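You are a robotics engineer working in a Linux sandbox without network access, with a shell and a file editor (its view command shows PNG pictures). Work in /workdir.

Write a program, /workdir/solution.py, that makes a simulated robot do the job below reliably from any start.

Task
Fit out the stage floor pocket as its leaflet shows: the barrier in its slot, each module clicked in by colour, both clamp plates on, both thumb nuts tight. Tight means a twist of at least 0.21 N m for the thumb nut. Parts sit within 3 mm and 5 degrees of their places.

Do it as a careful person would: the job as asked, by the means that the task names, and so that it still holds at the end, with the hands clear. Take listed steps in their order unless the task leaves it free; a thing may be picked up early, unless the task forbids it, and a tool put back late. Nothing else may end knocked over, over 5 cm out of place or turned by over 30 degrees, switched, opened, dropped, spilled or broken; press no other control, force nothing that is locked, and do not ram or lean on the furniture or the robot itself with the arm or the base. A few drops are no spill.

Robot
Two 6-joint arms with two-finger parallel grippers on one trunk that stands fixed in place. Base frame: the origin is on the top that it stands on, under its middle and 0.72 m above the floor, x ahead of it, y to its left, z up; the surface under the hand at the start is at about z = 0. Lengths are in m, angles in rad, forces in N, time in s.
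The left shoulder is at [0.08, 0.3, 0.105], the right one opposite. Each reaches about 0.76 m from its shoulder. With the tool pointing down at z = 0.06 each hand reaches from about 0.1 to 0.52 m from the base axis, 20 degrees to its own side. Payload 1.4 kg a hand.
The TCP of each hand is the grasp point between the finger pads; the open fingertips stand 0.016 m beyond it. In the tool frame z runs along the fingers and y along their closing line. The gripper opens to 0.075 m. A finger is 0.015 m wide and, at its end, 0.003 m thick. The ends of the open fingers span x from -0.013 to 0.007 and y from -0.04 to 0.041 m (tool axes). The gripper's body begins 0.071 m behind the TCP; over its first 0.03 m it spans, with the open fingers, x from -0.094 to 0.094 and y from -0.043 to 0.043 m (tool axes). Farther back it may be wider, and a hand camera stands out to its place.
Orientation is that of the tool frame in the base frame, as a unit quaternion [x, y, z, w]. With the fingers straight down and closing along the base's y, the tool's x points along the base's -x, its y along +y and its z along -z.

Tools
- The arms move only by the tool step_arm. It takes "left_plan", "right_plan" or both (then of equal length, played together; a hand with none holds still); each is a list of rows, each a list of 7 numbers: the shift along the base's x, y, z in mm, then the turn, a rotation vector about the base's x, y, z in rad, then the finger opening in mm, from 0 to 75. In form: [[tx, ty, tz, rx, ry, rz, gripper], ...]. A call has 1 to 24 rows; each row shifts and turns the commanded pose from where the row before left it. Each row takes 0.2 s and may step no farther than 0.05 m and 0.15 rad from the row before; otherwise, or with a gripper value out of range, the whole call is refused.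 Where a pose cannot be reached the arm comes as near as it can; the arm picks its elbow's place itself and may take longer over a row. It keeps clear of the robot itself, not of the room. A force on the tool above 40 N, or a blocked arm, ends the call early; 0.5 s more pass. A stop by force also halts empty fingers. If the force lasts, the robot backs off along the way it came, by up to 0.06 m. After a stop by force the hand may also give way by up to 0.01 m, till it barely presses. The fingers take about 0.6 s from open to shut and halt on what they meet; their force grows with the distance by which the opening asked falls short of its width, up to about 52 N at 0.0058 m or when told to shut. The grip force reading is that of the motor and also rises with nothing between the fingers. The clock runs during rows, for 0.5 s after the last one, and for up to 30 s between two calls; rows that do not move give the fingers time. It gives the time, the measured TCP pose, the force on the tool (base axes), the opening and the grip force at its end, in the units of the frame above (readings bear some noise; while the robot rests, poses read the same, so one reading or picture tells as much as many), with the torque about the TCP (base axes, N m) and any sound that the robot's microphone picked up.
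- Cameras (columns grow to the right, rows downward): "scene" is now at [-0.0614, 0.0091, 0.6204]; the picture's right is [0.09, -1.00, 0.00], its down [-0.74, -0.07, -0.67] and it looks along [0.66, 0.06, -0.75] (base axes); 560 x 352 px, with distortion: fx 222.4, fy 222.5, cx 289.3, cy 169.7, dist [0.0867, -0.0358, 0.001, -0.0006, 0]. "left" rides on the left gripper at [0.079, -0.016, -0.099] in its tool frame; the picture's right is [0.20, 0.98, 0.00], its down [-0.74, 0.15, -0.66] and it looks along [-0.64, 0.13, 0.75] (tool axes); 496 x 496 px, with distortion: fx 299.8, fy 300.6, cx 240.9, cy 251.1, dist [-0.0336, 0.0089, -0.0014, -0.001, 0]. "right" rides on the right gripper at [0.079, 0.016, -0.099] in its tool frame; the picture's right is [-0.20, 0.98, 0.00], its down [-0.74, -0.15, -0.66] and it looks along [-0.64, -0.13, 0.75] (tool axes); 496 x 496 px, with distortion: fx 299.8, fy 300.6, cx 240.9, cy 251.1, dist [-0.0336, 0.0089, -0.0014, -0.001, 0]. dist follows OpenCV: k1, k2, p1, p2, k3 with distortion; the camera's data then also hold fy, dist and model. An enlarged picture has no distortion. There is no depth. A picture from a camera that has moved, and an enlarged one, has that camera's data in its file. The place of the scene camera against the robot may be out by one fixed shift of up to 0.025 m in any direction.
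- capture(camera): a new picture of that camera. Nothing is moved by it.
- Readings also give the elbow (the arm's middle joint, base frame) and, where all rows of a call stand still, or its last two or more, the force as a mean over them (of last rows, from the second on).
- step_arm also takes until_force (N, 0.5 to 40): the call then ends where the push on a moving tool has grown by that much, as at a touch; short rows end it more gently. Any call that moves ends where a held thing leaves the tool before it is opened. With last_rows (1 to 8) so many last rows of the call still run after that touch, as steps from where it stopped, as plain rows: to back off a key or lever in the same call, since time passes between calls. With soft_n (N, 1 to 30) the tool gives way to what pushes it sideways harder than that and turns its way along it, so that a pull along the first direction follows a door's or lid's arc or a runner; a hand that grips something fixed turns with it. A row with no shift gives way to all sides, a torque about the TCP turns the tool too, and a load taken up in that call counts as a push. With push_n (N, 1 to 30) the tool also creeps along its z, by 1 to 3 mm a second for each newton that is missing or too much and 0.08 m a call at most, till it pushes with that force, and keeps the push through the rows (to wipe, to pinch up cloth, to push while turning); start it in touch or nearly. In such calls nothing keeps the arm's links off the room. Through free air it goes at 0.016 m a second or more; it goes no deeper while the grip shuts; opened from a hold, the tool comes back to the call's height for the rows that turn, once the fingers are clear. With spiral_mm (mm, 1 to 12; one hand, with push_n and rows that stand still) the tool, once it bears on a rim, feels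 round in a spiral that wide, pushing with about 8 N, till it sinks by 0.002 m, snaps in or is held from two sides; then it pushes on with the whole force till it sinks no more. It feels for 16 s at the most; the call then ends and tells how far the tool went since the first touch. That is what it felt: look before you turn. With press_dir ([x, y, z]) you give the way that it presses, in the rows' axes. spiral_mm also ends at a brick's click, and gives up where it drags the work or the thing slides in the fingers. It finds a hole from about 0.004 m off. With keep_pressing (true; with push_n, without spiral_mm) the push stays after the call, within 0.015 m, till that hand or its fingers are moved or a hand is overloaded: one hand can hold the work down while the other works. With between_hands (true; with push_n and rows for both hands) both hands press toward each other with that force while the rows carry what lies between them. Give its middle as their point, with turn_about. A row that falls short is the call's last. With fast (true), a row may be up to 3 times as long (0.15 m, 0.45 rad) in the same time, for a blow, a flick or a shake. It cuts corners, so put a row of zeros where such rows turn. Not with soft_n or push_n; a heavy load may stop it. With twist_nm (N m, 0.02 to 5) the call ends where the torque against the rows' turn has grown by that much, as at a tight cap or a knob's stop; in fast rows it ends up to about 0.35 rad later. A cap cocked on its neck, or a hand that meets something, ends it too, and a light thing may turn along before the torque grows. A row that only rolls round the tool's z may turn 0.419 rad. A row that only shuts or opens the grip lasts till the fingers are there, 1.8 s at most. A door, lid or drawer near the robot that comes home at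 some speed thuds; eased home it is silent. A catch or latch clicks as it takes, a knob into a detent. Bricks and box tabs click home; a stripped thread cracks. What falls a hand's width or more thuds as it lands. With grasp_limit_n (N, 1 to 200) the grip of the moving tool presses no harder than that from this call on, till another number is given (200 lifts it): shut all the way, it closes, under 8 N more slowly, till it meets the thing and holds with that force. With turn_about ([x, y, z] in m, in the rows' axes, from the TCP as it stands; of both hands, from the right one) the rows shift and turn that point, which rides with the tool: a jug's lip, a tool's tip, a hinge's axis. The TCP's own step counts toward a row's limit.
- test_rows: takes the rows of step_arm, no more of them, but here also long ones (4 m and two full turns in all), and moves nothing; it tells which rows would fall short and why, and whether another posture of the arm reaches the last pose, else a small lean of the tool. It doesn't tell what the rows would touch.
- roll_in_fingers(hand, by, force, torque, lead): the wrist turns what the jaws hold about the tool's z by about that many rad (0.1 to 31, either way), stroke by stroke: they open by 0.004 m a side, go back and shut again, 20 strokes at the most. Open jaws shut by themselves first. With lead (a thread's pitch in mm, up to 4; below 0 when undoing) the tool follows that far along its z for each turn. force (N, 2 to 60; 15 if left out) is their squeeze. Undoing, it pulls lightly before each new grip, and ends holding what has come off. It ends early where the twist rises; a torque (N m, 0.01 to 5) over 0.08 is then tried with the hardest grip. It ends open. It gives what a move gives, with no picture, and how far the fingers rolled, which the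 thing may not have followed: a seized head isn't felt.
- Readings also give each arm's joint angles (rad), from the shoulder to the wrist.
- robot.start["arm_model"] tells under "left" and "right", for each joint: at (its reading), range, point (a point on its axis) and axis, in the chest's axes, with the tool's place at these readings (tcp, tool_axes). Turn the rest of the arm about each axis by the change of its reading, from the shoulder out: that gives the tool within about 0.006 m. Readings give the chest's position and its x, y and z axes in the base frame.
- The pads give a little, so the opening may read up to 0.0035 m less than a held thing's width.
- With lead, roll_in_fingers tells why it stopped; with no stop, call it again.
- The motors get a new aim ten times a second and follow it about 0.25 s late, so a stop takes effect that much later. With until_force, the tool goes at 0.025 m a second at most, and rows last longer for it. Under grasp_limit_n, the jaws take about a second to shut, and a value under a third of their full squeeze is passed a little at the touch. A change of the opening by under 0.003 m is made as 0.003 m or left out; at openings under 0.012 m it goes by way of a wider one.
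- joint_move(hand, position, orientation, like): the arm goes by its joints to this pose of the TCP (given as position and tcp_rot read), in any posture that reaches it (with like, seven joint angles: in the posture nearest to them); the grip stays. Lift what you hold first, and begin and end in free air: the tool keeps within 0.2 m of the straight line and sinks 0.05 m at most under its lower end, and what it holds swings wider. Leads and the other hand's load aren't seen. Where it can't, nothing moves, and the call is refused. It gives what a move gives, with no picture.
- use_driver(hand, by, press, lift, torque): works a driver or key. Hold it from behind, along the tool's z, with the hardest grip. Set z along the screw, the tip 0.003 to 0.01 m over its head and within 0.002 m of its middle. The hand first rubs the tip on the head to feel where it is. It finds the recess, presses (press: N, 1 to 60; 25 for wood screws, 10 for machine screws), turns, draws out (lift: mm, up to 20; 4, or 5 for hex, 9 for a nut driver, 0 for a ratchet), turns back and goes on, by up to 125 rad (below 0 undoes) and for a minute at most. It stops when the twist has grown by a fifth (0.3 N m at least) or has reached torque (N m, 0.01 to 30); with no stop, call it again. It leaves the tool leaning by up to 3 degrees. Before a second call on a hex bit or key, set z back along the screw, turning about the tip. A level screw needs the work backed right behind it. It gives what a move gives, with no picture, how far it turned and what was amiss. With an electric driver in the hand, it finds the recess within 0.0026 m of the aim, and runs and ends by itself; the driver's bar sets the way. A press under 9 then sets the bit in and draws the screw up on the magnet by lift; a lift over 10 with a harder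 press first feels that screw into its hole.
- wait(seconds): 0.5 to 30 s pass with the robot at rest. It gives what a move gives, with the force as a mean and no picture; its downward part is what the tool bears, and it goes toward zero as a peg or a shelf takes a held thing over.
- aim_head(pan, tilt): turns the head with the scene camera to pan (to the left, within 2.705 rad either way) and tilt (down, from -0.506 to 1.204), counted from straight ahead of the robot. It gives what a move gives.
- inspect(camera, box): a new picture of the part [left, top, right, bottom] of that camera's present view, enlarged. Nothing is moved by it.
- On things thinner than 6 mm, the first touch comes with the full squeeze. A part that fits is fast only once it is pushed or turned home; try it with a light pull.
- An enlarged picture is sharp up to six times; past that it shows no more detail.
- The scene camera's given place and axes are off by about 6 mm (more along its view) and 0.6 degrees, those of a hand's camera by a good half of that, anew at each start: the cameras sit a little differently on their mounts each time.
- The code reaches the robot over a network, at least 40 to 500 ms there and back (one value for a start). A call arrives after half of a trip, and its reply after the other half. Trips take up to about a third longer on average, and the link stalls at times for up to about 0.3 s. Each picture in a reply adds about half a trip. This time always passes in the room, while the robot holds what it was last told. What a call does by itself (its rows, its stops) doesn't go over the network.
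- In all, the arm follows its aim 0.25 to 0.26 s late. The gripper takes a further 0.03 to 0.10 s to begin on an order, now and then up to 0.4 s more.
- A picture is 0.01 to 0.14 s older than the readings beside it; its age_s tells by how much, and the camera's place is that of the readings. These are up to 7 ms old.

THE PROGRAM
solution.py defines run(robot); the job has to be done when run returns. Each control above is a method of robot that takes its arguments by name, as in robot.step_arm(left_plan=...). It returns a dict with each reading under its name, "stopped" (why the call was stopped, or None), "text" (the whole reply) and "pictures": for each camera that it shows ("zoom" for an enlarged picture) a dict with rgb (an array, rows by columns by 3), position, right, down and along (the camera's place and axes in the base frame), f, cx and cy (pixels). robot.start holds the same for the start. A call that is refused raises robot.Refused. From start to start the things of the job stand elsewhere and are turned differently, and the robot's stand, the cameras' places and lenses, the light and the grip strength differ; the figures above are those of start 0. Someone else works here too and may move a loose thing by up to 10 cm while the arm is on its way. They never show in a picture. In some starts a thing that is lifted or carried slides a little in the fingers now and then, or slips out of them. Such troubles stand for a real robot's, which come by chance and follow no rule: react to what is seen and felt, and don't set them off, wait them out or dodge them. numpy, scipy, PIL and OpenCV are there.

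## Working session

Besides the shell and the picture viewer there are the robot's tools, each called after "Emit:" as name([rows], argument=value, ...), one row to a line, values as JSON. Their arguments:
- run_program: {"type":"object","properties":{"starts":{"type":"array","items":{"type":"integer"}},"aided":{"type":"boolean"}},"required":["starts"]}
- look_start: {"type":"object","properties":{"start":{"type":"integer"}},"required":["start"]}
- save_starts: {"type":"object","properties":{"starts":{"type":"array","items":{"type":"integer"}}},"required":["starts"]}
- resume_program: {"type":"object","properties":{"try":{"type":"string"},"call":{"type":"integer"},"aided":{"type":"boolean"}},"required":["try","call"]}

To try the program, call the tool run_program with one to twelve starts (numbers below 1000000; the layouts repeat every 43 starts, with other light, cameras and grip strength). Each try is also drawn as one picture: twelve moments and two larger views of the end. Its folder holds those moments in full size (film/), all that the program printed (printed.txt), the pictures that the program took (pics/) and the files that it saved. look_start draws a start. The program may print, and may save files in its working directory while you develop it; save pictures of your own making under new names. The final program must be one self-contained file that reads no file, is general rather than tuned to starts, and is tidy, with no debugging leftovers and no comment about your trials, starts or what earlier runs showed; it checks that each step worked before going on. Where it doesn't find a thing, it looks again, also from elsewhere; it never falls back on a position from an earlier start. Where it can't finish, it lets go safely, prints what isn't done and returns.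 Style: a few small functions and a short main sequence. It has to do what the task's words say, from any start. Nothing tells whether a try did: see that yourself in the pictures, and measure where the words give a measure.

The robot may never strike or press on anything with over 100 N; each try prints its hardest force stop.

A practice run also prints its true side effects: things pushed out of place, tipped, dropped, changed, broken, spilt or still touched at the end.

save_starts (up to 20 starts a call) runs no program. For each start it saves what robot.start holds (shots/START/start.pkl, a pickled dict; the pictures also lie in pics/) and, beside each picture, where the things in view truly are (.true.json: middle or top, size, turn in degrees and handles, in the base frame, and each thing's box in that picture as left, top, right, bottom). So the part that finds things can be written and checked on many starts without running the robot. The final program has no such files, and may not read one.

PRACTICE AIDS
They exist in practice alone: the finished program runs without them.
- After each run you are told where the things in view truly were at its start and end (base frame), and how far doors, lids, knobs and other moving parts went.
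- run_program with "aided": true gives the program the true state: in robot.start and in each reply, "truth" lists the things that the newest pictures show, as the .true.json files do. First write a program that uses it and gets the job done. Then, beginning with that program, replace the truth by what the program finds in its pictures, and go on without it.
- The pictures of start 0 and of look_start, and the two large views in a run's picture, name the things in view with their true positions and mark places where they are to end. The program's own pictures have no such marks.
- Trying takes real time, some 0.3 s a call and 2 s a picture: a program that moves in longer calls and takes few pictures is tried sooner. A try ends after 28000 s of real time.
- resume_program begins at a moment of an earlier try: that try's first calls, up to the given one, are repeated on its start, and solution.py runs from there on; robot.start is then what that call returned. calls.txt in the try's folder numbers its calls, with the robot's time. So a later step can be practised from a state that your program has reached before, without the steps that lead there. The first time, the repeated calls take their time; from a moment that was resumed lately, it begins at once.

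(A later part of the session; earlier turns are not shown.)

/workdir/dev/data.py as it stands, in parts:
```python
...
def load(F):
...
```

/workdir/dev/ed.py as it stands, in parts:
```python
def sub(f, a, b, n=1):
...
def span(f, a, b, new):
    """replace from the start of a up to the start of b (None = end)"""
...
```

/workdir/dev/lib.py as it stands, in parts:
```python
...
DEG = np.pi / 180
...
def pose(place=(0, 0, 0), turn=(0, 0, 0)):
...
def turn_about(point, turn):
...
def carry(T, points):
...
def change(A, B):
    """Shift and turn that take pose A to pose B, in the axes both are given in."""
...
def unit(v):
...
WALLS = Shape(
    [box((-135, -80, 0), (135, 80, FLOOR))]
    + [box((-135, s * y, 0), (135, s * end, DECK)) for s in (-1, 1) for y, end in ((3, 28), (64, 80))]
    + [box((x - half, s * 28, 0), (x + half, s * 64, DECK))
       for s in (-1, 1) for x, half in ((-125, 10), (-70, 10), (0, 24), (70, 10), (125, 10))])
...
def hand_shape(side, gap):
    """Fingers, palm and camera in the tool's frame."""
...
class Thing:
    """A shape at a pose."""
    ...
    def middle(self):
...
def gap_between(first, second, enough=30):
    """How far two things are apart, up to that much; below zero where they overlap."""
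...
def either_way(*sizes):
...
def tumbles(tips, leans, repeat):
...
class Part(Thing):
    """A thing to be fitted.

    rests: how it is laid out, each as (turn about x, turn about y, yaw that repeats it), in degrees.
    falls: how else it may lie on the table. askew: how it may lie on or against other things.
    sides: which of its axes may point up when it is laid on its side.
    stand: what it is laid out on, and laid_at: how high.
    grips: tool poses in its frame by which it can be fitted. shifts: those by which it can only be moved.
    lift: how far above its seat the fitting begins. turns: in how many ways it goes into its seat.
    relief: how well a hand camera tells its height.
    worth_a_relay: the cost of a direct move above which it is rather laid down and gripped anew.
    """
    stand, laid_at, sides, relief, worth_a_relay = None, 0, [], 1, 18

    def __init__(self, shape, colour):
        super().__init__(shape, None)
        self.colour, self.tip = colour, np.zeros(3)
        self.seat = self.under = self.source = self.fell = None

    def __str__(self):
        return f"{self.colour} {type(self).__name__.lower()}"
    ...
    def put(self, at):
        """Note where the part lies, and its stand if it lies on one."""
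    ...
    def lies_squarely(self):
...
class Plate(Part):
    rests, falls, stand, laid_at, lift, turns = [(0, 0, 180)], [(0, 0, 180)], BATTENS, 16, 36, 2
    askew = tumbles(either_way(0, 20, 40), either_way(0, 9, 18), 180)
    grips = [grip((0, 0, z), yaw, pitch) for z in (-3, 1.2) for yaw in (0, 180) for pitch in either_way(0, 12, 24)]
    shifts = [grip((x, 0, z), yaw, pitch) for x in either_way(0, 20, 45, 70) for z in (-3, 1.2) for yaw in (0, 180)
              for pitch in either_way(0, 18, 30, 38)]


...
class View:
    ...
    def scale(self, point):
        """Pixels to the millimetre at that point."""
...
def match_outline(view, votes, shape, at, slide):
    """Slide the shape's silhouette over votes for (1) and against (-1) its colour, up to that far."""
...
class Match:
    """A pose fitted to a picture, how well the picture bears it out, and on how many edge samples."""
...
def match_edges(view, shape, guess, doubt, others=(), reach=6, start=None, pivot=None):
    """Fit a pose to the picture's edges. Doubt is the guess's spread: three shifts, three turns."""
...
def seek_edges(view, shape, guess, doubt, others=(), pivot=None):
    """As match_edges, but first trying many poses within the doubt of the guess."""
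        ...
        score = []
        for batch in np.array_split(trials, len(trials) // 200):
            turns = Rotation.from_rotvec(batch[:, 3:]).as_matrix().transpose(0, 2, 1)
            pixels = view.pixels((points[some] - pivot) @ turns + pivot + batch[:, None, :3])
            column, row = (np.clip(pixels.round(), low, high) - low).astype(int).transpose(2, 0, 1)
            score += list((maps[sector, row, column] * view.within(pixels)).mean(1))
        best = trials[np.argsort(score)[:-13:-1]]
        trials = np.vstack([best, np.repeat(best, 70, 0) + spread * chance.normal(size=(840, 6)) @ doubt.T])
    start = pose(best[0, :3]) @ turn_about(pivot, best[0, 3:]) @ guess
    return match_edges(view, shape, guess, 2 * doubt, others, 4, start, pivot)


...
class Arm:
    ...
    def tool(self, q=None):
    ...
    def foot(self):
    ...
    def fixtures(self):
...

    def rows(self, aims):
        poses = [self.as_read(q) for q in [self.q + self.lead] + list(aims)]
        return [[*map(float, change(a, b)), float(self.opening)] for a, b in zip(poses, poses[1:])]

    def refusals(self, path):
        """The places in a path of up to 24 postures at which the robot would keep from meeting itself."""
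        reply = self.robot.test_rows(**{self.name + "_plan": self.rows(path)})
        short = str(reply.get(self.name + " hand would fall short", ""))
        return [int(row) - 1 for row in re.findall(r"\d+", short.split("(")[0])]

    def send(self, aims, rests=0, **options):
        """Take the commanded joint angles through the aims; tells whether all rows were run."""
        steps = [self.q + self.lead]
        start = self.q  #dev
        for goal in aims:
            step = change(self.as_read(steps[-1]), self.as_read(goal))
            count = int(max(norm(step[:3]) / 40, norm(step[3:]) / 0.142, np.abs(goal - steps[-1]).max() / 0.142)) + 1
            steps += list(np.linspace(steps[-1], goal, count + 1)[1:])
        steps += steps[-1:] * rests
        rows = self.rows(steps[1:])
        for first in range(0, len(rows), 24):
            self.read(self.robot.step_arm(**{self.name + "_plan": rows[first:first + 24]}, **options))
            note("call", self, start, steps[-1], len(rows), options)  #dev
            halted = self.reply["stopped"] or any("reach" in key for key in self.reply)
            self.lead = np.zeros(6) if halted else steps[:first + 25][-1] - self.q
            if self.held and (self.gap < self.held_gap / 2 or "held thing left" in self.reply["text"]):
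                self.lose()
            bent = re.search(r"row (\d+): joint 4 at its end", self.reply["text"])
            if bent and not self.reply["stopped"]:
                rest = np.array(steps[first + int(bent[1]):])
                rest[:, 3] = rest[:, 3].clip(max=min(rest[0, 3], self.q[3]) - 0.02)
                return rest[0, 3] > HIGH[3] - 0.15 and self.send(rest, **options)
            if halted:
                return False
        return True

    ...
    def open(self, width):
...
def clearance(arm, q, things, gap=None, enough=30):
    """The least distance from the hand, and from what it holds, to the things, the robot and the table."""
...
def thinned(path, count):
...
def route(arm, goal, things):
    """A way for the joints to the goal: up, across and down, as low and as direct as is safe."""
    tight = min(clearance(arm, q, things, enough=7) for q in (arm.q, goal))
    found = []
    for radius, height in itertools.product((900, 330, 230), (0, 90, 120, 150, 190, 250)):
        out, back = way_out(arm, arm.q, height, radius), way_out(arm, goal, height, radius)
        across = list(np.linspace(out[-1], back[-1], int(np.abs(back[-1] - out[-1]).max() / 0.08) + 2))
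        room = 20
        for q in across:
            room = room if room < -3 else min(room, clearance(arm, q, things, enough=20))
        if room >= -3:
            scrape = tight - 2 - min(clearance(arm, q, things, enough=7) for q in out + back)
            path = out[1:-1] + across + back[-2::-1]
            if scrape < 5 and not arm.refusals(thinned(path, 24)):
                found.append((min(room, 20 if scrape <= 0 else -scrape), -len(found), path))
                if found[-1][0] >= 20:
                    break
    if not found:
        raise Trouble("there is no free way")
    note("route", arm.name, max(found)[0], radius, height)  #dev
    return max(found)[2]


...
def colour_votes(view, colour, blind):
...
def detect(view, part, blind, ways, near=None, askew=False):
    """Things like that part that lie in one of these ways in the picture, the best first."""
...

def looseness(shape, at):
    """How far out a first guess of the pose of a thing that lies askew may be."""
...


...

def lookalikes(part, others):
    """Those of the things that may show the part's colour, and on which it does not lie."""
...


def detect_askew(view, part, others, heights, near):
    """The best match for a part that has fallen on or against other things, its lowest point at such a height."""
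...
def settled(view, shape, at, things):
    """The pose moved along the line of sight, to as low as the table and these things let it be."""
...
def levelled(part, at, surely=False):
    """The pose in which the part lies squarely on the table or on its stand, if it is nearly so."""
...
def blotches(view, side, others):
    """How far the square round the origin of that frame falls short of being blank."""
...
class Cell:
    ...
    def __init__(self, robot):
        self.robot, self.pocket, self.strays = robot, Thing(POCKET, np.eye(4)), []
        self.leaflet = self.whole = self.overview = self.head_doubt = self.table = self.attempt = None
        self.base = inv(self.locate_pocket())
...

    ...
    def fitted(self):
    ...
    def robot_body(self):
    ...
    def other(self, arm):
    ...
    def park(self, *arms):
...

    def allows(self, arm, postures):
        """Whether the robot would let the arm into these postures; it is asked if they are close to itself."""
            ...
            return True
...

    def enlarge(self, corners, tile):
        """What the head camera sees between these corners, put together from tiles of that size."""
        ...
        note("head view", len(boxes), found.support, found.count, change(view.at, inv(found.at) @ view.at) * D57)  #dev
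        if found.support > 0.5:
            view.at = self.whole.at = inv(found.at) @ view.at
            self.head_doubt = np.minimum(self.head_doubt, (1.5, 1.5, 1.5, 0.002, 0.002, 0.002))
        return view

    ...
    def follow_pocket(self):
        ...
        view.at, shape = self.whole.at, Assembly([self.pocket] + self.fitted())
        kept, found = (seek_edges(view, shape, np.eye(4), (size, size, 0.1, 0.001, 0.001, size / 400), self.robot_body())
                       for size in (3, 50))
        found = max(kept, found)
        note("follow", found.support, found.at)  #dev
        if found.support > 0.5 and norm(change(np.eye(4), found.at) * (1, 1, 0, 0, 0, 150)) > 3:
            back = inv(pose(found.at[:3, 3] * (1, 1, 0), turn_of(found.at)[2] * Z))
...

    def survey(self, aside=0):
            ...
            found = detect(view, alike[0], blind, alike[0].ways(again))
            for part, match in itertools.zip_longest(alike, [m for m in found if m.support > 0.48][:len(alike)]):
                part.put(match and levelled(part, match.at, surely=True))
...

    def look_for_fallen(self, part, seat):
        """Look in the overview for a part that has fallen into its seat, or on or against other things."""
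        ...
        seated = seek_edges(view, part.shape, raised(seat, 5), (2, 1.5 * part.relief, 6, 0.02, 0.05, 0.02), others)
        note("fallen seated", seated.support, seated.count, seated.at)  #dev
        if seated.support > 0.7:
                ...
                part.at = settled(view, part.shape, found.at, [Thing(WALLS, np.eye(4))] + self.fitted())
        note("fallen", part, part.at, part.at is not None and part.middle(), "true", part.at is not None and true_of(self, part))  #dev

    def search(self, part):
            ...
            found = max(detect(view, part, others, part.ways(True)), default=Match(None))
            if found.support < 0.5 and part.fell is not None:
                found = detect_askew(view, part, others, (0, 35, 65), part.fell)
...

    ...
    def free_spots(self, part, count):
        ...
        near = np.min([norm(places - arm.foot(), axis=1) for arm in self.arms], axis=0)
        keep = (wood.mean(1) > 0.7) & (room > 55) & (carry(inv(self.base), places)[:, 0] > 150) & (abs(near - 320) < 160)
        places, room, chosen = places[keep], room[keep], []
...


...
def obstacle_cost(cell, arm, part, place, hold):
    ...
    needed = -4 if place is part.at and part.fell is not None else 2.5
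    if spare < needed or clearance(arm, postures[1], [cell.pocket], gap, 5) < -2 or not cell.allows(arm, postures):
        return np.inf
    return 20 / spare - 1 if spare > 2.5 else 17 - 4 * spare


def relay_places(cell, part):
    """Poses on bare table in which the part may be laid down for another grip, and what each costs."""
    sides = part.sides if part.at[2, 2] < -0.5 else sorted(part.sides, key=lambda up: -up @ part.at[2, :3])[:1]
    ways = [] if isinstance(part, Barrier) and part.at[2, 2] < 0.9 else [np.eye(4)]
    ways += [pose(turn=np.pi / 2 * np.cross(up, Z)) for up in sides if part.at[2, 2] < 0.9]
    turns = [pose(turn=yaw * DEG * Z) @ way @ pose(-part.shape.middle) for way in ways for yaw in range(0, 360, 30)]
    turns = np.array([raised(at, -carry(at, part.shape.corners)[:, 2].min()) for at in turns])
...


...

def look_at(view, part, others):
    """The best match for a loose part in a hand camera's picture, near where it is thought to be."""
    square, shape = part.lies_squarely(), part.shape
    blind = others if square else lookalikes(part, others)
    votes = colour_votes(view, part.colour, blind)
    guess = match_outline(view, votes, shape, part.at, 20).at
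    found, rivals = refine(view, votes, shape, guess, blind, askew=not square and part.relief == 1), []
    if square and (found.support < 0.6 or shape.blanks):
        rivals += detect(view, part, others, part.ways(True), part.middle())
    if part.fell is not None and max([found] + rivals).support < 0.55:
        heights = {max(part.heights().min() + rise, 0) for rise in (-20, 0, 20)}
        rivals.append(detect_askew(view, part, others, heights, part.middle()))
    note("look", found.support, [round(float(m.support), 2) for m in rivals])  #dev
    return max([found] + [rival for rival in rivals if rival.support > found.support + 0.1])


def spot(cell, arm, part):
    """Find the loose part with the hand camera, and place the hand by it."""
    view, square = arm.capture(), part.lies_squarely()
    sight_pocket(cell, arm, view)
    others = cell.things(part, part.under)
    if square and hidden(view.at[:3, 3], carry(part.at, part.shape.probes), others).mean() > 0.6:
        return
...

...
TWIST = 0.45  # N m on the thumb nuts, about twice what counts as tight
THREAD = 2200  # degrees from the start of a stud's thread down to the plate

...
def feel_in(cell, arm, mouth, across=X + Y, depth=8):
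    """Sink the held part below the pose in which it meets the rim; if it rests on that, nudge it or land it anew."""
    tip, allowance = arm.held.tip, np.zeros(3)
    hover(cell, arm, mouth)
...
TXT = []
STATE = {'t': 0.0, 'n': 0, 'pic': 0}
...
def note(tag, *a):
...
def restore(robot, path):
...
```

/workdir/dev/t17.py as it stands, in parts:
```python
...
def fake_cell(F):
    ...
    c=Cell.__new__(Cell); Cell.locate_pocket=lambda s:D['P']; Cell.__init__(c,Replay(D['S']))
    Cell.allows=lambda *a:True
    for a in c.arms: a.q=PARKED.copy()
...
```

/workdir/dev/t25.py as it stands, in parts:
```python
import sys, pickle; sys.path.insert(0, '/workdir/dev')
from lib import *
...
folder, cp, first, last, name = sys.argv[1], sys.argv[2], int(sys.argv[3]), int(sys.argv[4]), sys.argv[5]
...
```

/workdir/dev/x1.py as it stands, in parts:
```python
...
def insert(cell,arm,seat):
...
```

```bash
cd /workdir && cat > /tmp/e2.py <<'EOF'
import sys; sys.path.insert(0,'/workdir/dev')
from ed import *
sub('c_vision.py','''    start = pose(best[0, :3]) @ turn_about(pivot, best[0, 3:]) @ guess
    return match_edges(view, shape, guess, 2 * doubt, others, 4, start, pivot)''','''    starts = pose(best[0, :3]) @ turn_about(pivot, best[0, 3:]) @ guess, guess
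    return max(match_edges(view, shape, guess, 2 * doubt, others, 4, start, pivot) for start in starts)''')
span('f_find.py','def looseness(','def lookalikes(','''def looseness(shape, at, askew):
    """How far out a first guess of the pose of a lying thing may be."""
    if not askew:
        return 4, 4, 2, 0.4 * DEG, 0.4 * DEG, min(4 / shape.radius, 10 * DEG)
    turns = np.minimum(5 / norm(np.ptp(shape.corners, axis=0) / 2 * (1 - np.eye(3)), axis=1), 9 * DEG)
    return np.kron(np.eye(2), at[:3, :3]) * np.r_[5, 5, 5, turns]


def rated(view, votes, shape, fit, others):
    """The fit, with a support that sums up what edges and colour say for it."""
    usual = len(shape.edges(np.array([300, 400, 900])))
    edges = (2 * fit.support - 1) * min(fit.count / usual, 1.1)
    flaws = sum(blotches(view, fit.at @ side, others) for side in shape.blanks)
    return Match(fit.at, (edges + match_outline(view, votes, shape, fit.at, 0).support) / 2 - flaws, fit.count)


def refine(view, votes, shape, at, others, askew=False):
    """Fit a lying thing, first by its colour and then by its edges."""
    at = match_outline(view, votes, shape, at, 12).at
    reach = int(np.clip(5 * view.scale(at[:3, 3]), 4, 9))
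    return rated(view, votes, shape, match_edges(view, shape, at, looseness(shape, at, askew), others, reach), others)


''')
span('h_hand.py','def look_at(','def spot(','''def look_at(view, part, others):
    """The best match for a loose part in a hand camera's picture, near where it is thought to be."""
    square, shape = part.lies_squarely(), part.shape
    askew, blind = not square and part.relief == 1, others if square else lookalikes(part, others)
    votes = colour_votes(view, part.colour, blind)
    tracked = seek_edges(view, shape, part.at, looseness(shape, part.at, askew), others)
    plain, rivals = tracked.support > 0.72 and tracked.count > 50, []
    if plain:
        found = rated(view, votes, shape, tracked, blind)
    else:
        found = refine(view, votes, shape, match_outline(view, votes, shape, part.at, 20).at, blind, askew)
    if square and (found.support < 0.6 or shape.blanks):
        rivals += detect(view, part, others, part.ways(True), part.middle())
    if part.fell is not None and max([found] + rivals).support < 0.55:
        heights = {max(part.heights().min() + rise, 0) for rise in (-20, 0, 20)}
        rivals.append(detect_askew(view, part, others, heights, part.middle()))
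    note("look", tracked.support, tracked.count, found.support, [round(float(m.support), 2) for m in rivals])  #dev
    found.support = max(found.support, 0.5 * plain)
    return max([found] + [rival for rival in rivals if rival.support > found.support + 0.1])


''')
span('g_cell.py','    def allows(','    def enlarge(','''    def reluctance(self, arm, postures):
        """A cost for postures that come close to the robot itself: it is asked about them, and about one closer."""
        hand = Thing(hand_shape(arm.side, 75), arm.tool(postures[-1]))
        nearest = min(arm.fixtures(), key=lambda thing: gap_between(hand, thing, 70))
        if gap_between(hand, nearest, 70) >= 70:
            return 0
        self.park(self.other(arm))
        closer = pose(10 * unit((nearest.at[:3, 3] - hand.middle()) * (1, 1, 0)))
        margin = [arm.reach(closer @ arm.tool(q)) for q in postures[::-1]]
        refused = arm.refusals(list(np.linspace(arm.q, postures[0], 12)[1:-1]) + postures + margin, 75)
        return np.inf if set(refused) & set(range(10, 10 + len(postures))) else 8 * (max(refused, default=0) >= 10)

''')
sub('d_arm.py','''    def rows(self, aims):''','''    def rows(self, aims, opening):''')
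sub('d_arm.py','''[[*map(float, change(a, b)), float(self.opening)] for''','''[[*map(float, change(a, b)), float(opening)] for''')
sub('d_arm.py','def refusals(self, path):','def refusals(self, path, opening):')
sub('d_arm.py','self.rows(path)})','self.rows(path, opening)})')
sub('d_arm.py','rows = self.rows(steps[1:])','rows = self.rows(steps[1:], self.opening)')
sub('e_way.py','arm.refusals(thinned(path, 24))','arm.refusals(thinned(path, 24), arm.opening)')
sub('g_plan.py','''    if spare < needed or clearance(arm, postures[1], [cell.pocket], gap, 5) < -2 or not cell.allows(arm, postures):
        return np.inf
    return 20 / spare - 1 if spare > 2.5 else 17 - 4 * spare''','''    if spare < needed or clearance(arm, postures[1], [cell.pocket], gap, 5) < -2:
        return np.inf
    return cell.reluctance(arm, postures) + (20 / spare - 1 if spare > 2.5 else 17 - 4 * spare)''')
span('g_plan.py','    sides = part.sides if part.at','    turns = [pose(turn=yaw','''    sides, upward = sorted(part.sides, key=lambda up: -up @ part.at[2, :3]), part.at[2, 2]
    if not isinstance(part, Barrier):
        sides = sides if upward < -0.5 else sides[:int(upward < 0.9)]
    ways = [] if isinstance(part, Barrier) and upward < 0.9 else [np.eye(4)]
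    ways += [pose(turn=np.pi / 2 * np.cross(up, Z)) for up in sides]
''')
sub('g_cell.py','''        kept, found = (seek_edges(view, shape, np.eye(4), (size, size, 0.1, 0.001, 0.001, size / 400), self.robot_body())
                       for size in (3, 50))
        found = max(kept, found)
        note("follow", found.support, found.at)  #dev
        if found.support > 0.5 and norm(change(np.eye(4), found.at) * (1, 1, 0, 0, 0, 150)) > 3:''','''        kept, *tries = (seek_edges(view, shape, np.eye(4), (size, size, 0.1, 1e-3, 1e-3, size / 400), self.robot_body())
                        for size in (1, 8, 25, 60))
        found = max(tries)
        note("follow", kept.support, found.support, found.at)  #dev
        if found.support > max(kept.support + 0.1, 0.7):''')
sub('g_cell.py','''            for part, match in itertools.zip_longest(alike, [m for m in found if m.support > 0.48][:len(alike)]):''','''            found = [match for match in found if match.support > alike[0].certain and norm(match.at[:2, 3]) < 600]
            for part, match in itertools.zip_longest(alike, found[:len(alike)]):''')
sub('g_cell.py','''            if found.support < 0.5 and part.fell is not None:''','''            if found.support < part.certain and part.fell is not None:''')
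sub('g_cell.py','''            if found.support > 0.5:
                return part.put(levelled(part, found.at))''','''            if found.support > part.certain:
                return part.put(levelled(part, found.at))''')
span('g_cell.py','        note("fallen seated"','        note("fallen", part','''        blind = lookalikes(part, others)
        score = rated(view, colour_votes(view, part.colour, blind), part.shape, seated, blind).support
        found = detect_askew(view, part, others, [30], part.fell)
        note("fallen seated", seated.support, seated.count, score, seated.at)  #dev
        if seated.support > 0.7 and score > found.support - 0.25:
            part.at = seated.at
        elif found.support > part.certain - 0.15:
            part.at = settled(view, part.shape, found.at, [Thing(WALLS, np.eye(4))] + self.fitted())
''')
sub('g_cell.py','''        keep = (wood.mean(1) > 0.7) & (room > 55) & (carry(inv(self.base), places)[:, 0] > 150) & (abs(near - 320) < 160)''','''        ahead = carry(inv(self.base), places)[:, 0]
        keep = (wood.mean(1) > 0.7) & (room > 55) & (ahead > 150) & (abs(near - 320) < 160)''')
sub('b_parts.py','''    relief: how well a hand camera tells its height.''','''    relief: how well a hand camera tells its height. certain: the support from which on a match is believed.''')
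sub('b_parts.py','stand, laid_at, sides, relief, worth_a_relay = None, 0, [], 1, 18','stand, laid_at, sides, relief, certain, worth_a_relay = None, 0, [], 1, 0.48, 18')
sub('b_parts.py','    askew = tumbles(either_way(0, 20, 40), either_way(0, 9, 18), 180)','    askew, certain = tumbles(either_way(0, 20, 40), either_way(0, 9, 18), 180), 0.72')
sub('i_fit.py','''    tip, allowance = arm.held.tip, np.zeros(3)''','''    tip, allowance = arm.held.tip, CREEP * unit(mouth[:3, 3] - arm.foot()) * across''')
sub('i_fit.py','THREAD = 2200','CREEP = 1.2  # how far the hand creeps toward its arm\'s foot as it sinks the last bit\nTHREAD = 2200')
sub('dev/t17.py','Cell.allows=lambda *a:True','Cell.reluctance=lambda *a:0')
EOF
python3 /tmp/e2.py && python3 build.py lib && cat > dev/t27.py <<'EOF'
# look_for_fallen on all saved 'lost' checkpoints
import sys, pickle, glob; sys.path.insert(0, '/workdir/dev')
from lib import *
import lib
os.chdir('/tmp'); lib.checkpoint = lambda *a, **k: None
class R: start=None; Refused=Exception
for f in sorted(glob.glob(f'/workdir/runs/{sys.argv[1]}*/cp_lost*.pkl'), key=lambda f: (f.split('/')[-2], int(f.split('lost')[1][:-4]))):
    if len(sys.argv) > 2 and not any(a in f for a in sys.argv[2:]): continue
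    S = pickle.load(open(f, 'rb')); S['overview'] = os.path.dirname(f) + '/' + os.path.basename(S['overview']); pickle.dump(S, open('/tmp/cp.pkl', 'wb'))
    cell = restore(R(), '/tmp/cp.pkl'); part = cell.parts[cell.extra['part']]; STATE['truth'] = cell.extra['truth']; STATE.pop('P', 0); TXT.clear(); t0 = time.time()
    cell.look_for_fallen(part, cell.extra['seat'])
    print(f[14:], round(time.time() - t0), re.sub(' +', ' ', ' | '.join(t[8:] for t in TXT)))
EOF
python3 dev/t27.py 020 lost85 lost89 lost163 lost647 lost10 lost11 lost1253 lost22 | cut -c1-330; python3 dev/t25.py 019_start1 9 168 176 plate 46
```

```text
020_start0/cp_lost85.pkl 2 askew red barrier [1.33] [ 2.2 -1. 39.8 1.7 127.1 127.1] | fallen seated 0.71676993 228 0.964601 [ 2. -6. 50.4 -7. 1.2 -0.4] | fallen red barrier [ 3. -5.4 45. 1.7 127.1 127.1] [ 3.35 15.61 45.03] true [16.9 1.8 46. -0.7 90. ]
020_start0/cp_lost1253.pkl 1 askew purple nut [0.93] [-11.2 30.7 53.4 60.6 155.7 60.7] | fallen seated 0.50770044 97 -0.096599184 [-9.4 43.6 54.2 0.2 2.8 0. ] | fallen purple nut [ -9.1 20. 65.5 60.6 155.7 60.7] [-6.69 25.29 58.59] true [ 8.3 43.5 60. -40.4 143. ]
020_start2/cp_lost89.pkl 2 askew red barrier [1.34] [ 6.4 41.5 40. 90.2 0.5 -1.5] | fallen seated 0.74874896 228 1.0232108 [ 4.5 -4.5 49.4 -7.9 1. -0.8] | fallen red barrier [ 7.3 36.3 46.3 90.2 0.5 -1.5] [ 7.02 15.35 46.23] true [16.9 24.5 46. -2.1 90. ]
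020_start2/cp_lost163.pkl 2 askew red barrier [1.16] [-31.3 4.7 43. 88.4 16.3 18.5] | fallen seated 0.5240849 179 -0.06558364 [ 3.8 -0.6 43.7 -3.6 0.7 0.9] | fallen red barrier [-30.7 2.2 46.3 88.4 16.3 18.5] [-22.75 -17.24 46.52] true [-13.1 -7.5 46. 22.9 90. ]
020_start5/cp_lost647.pkl 2 askew blue module [0.65] [-41.6 -40.2 31. 2.4 -1.6 -0.9] | fallen seated 0.766129 124 0.54979944 [-41.9 -46.3 32.9 -1.9 -0.7 -0.1] | fallen blue module [-41.9 -46.3 32.9 -1.9 -0.7 -0.1] [-42.22 -45.52 55.89] true [-42.6 -43.9 57. -0.7 1. ]
0.7531979 4.929889440536499 0 p0 0s askew dark plate [0.82, 0.24] [-2.  58.6 58.4  0.8  3.8  7.2]
0 p0 0s fallen seated 0.93657494 314 0.8803815 [ 1.7 45.8 71.6 -0.6 -0.4  3.3]
0 p0 0s fallen dark plate [ 1.7 45.8 71.6 -0.6 -0.4  3.3] [ 1.69 45.82 75.08] true None
```

```bash
cd /workdir && ls && wc -l src/*.py
```

```text
build.py
dev
mont.py
notes.txt
pics
runs
shots
solution.py
src
start0
stats.py
  186 src/a_geometry.py
  217 src/b_parts.py
  265 src/c_vision.py
  256 src/d_arm.py
   63 src/e_way.py
  148 src/f_find.py
  227 src/g_cell.py
  148 src/g_plan.py
  178 src/h_hand.py
  218 src/i_fit.py
   73 src/j_main.py
 1979 total
```

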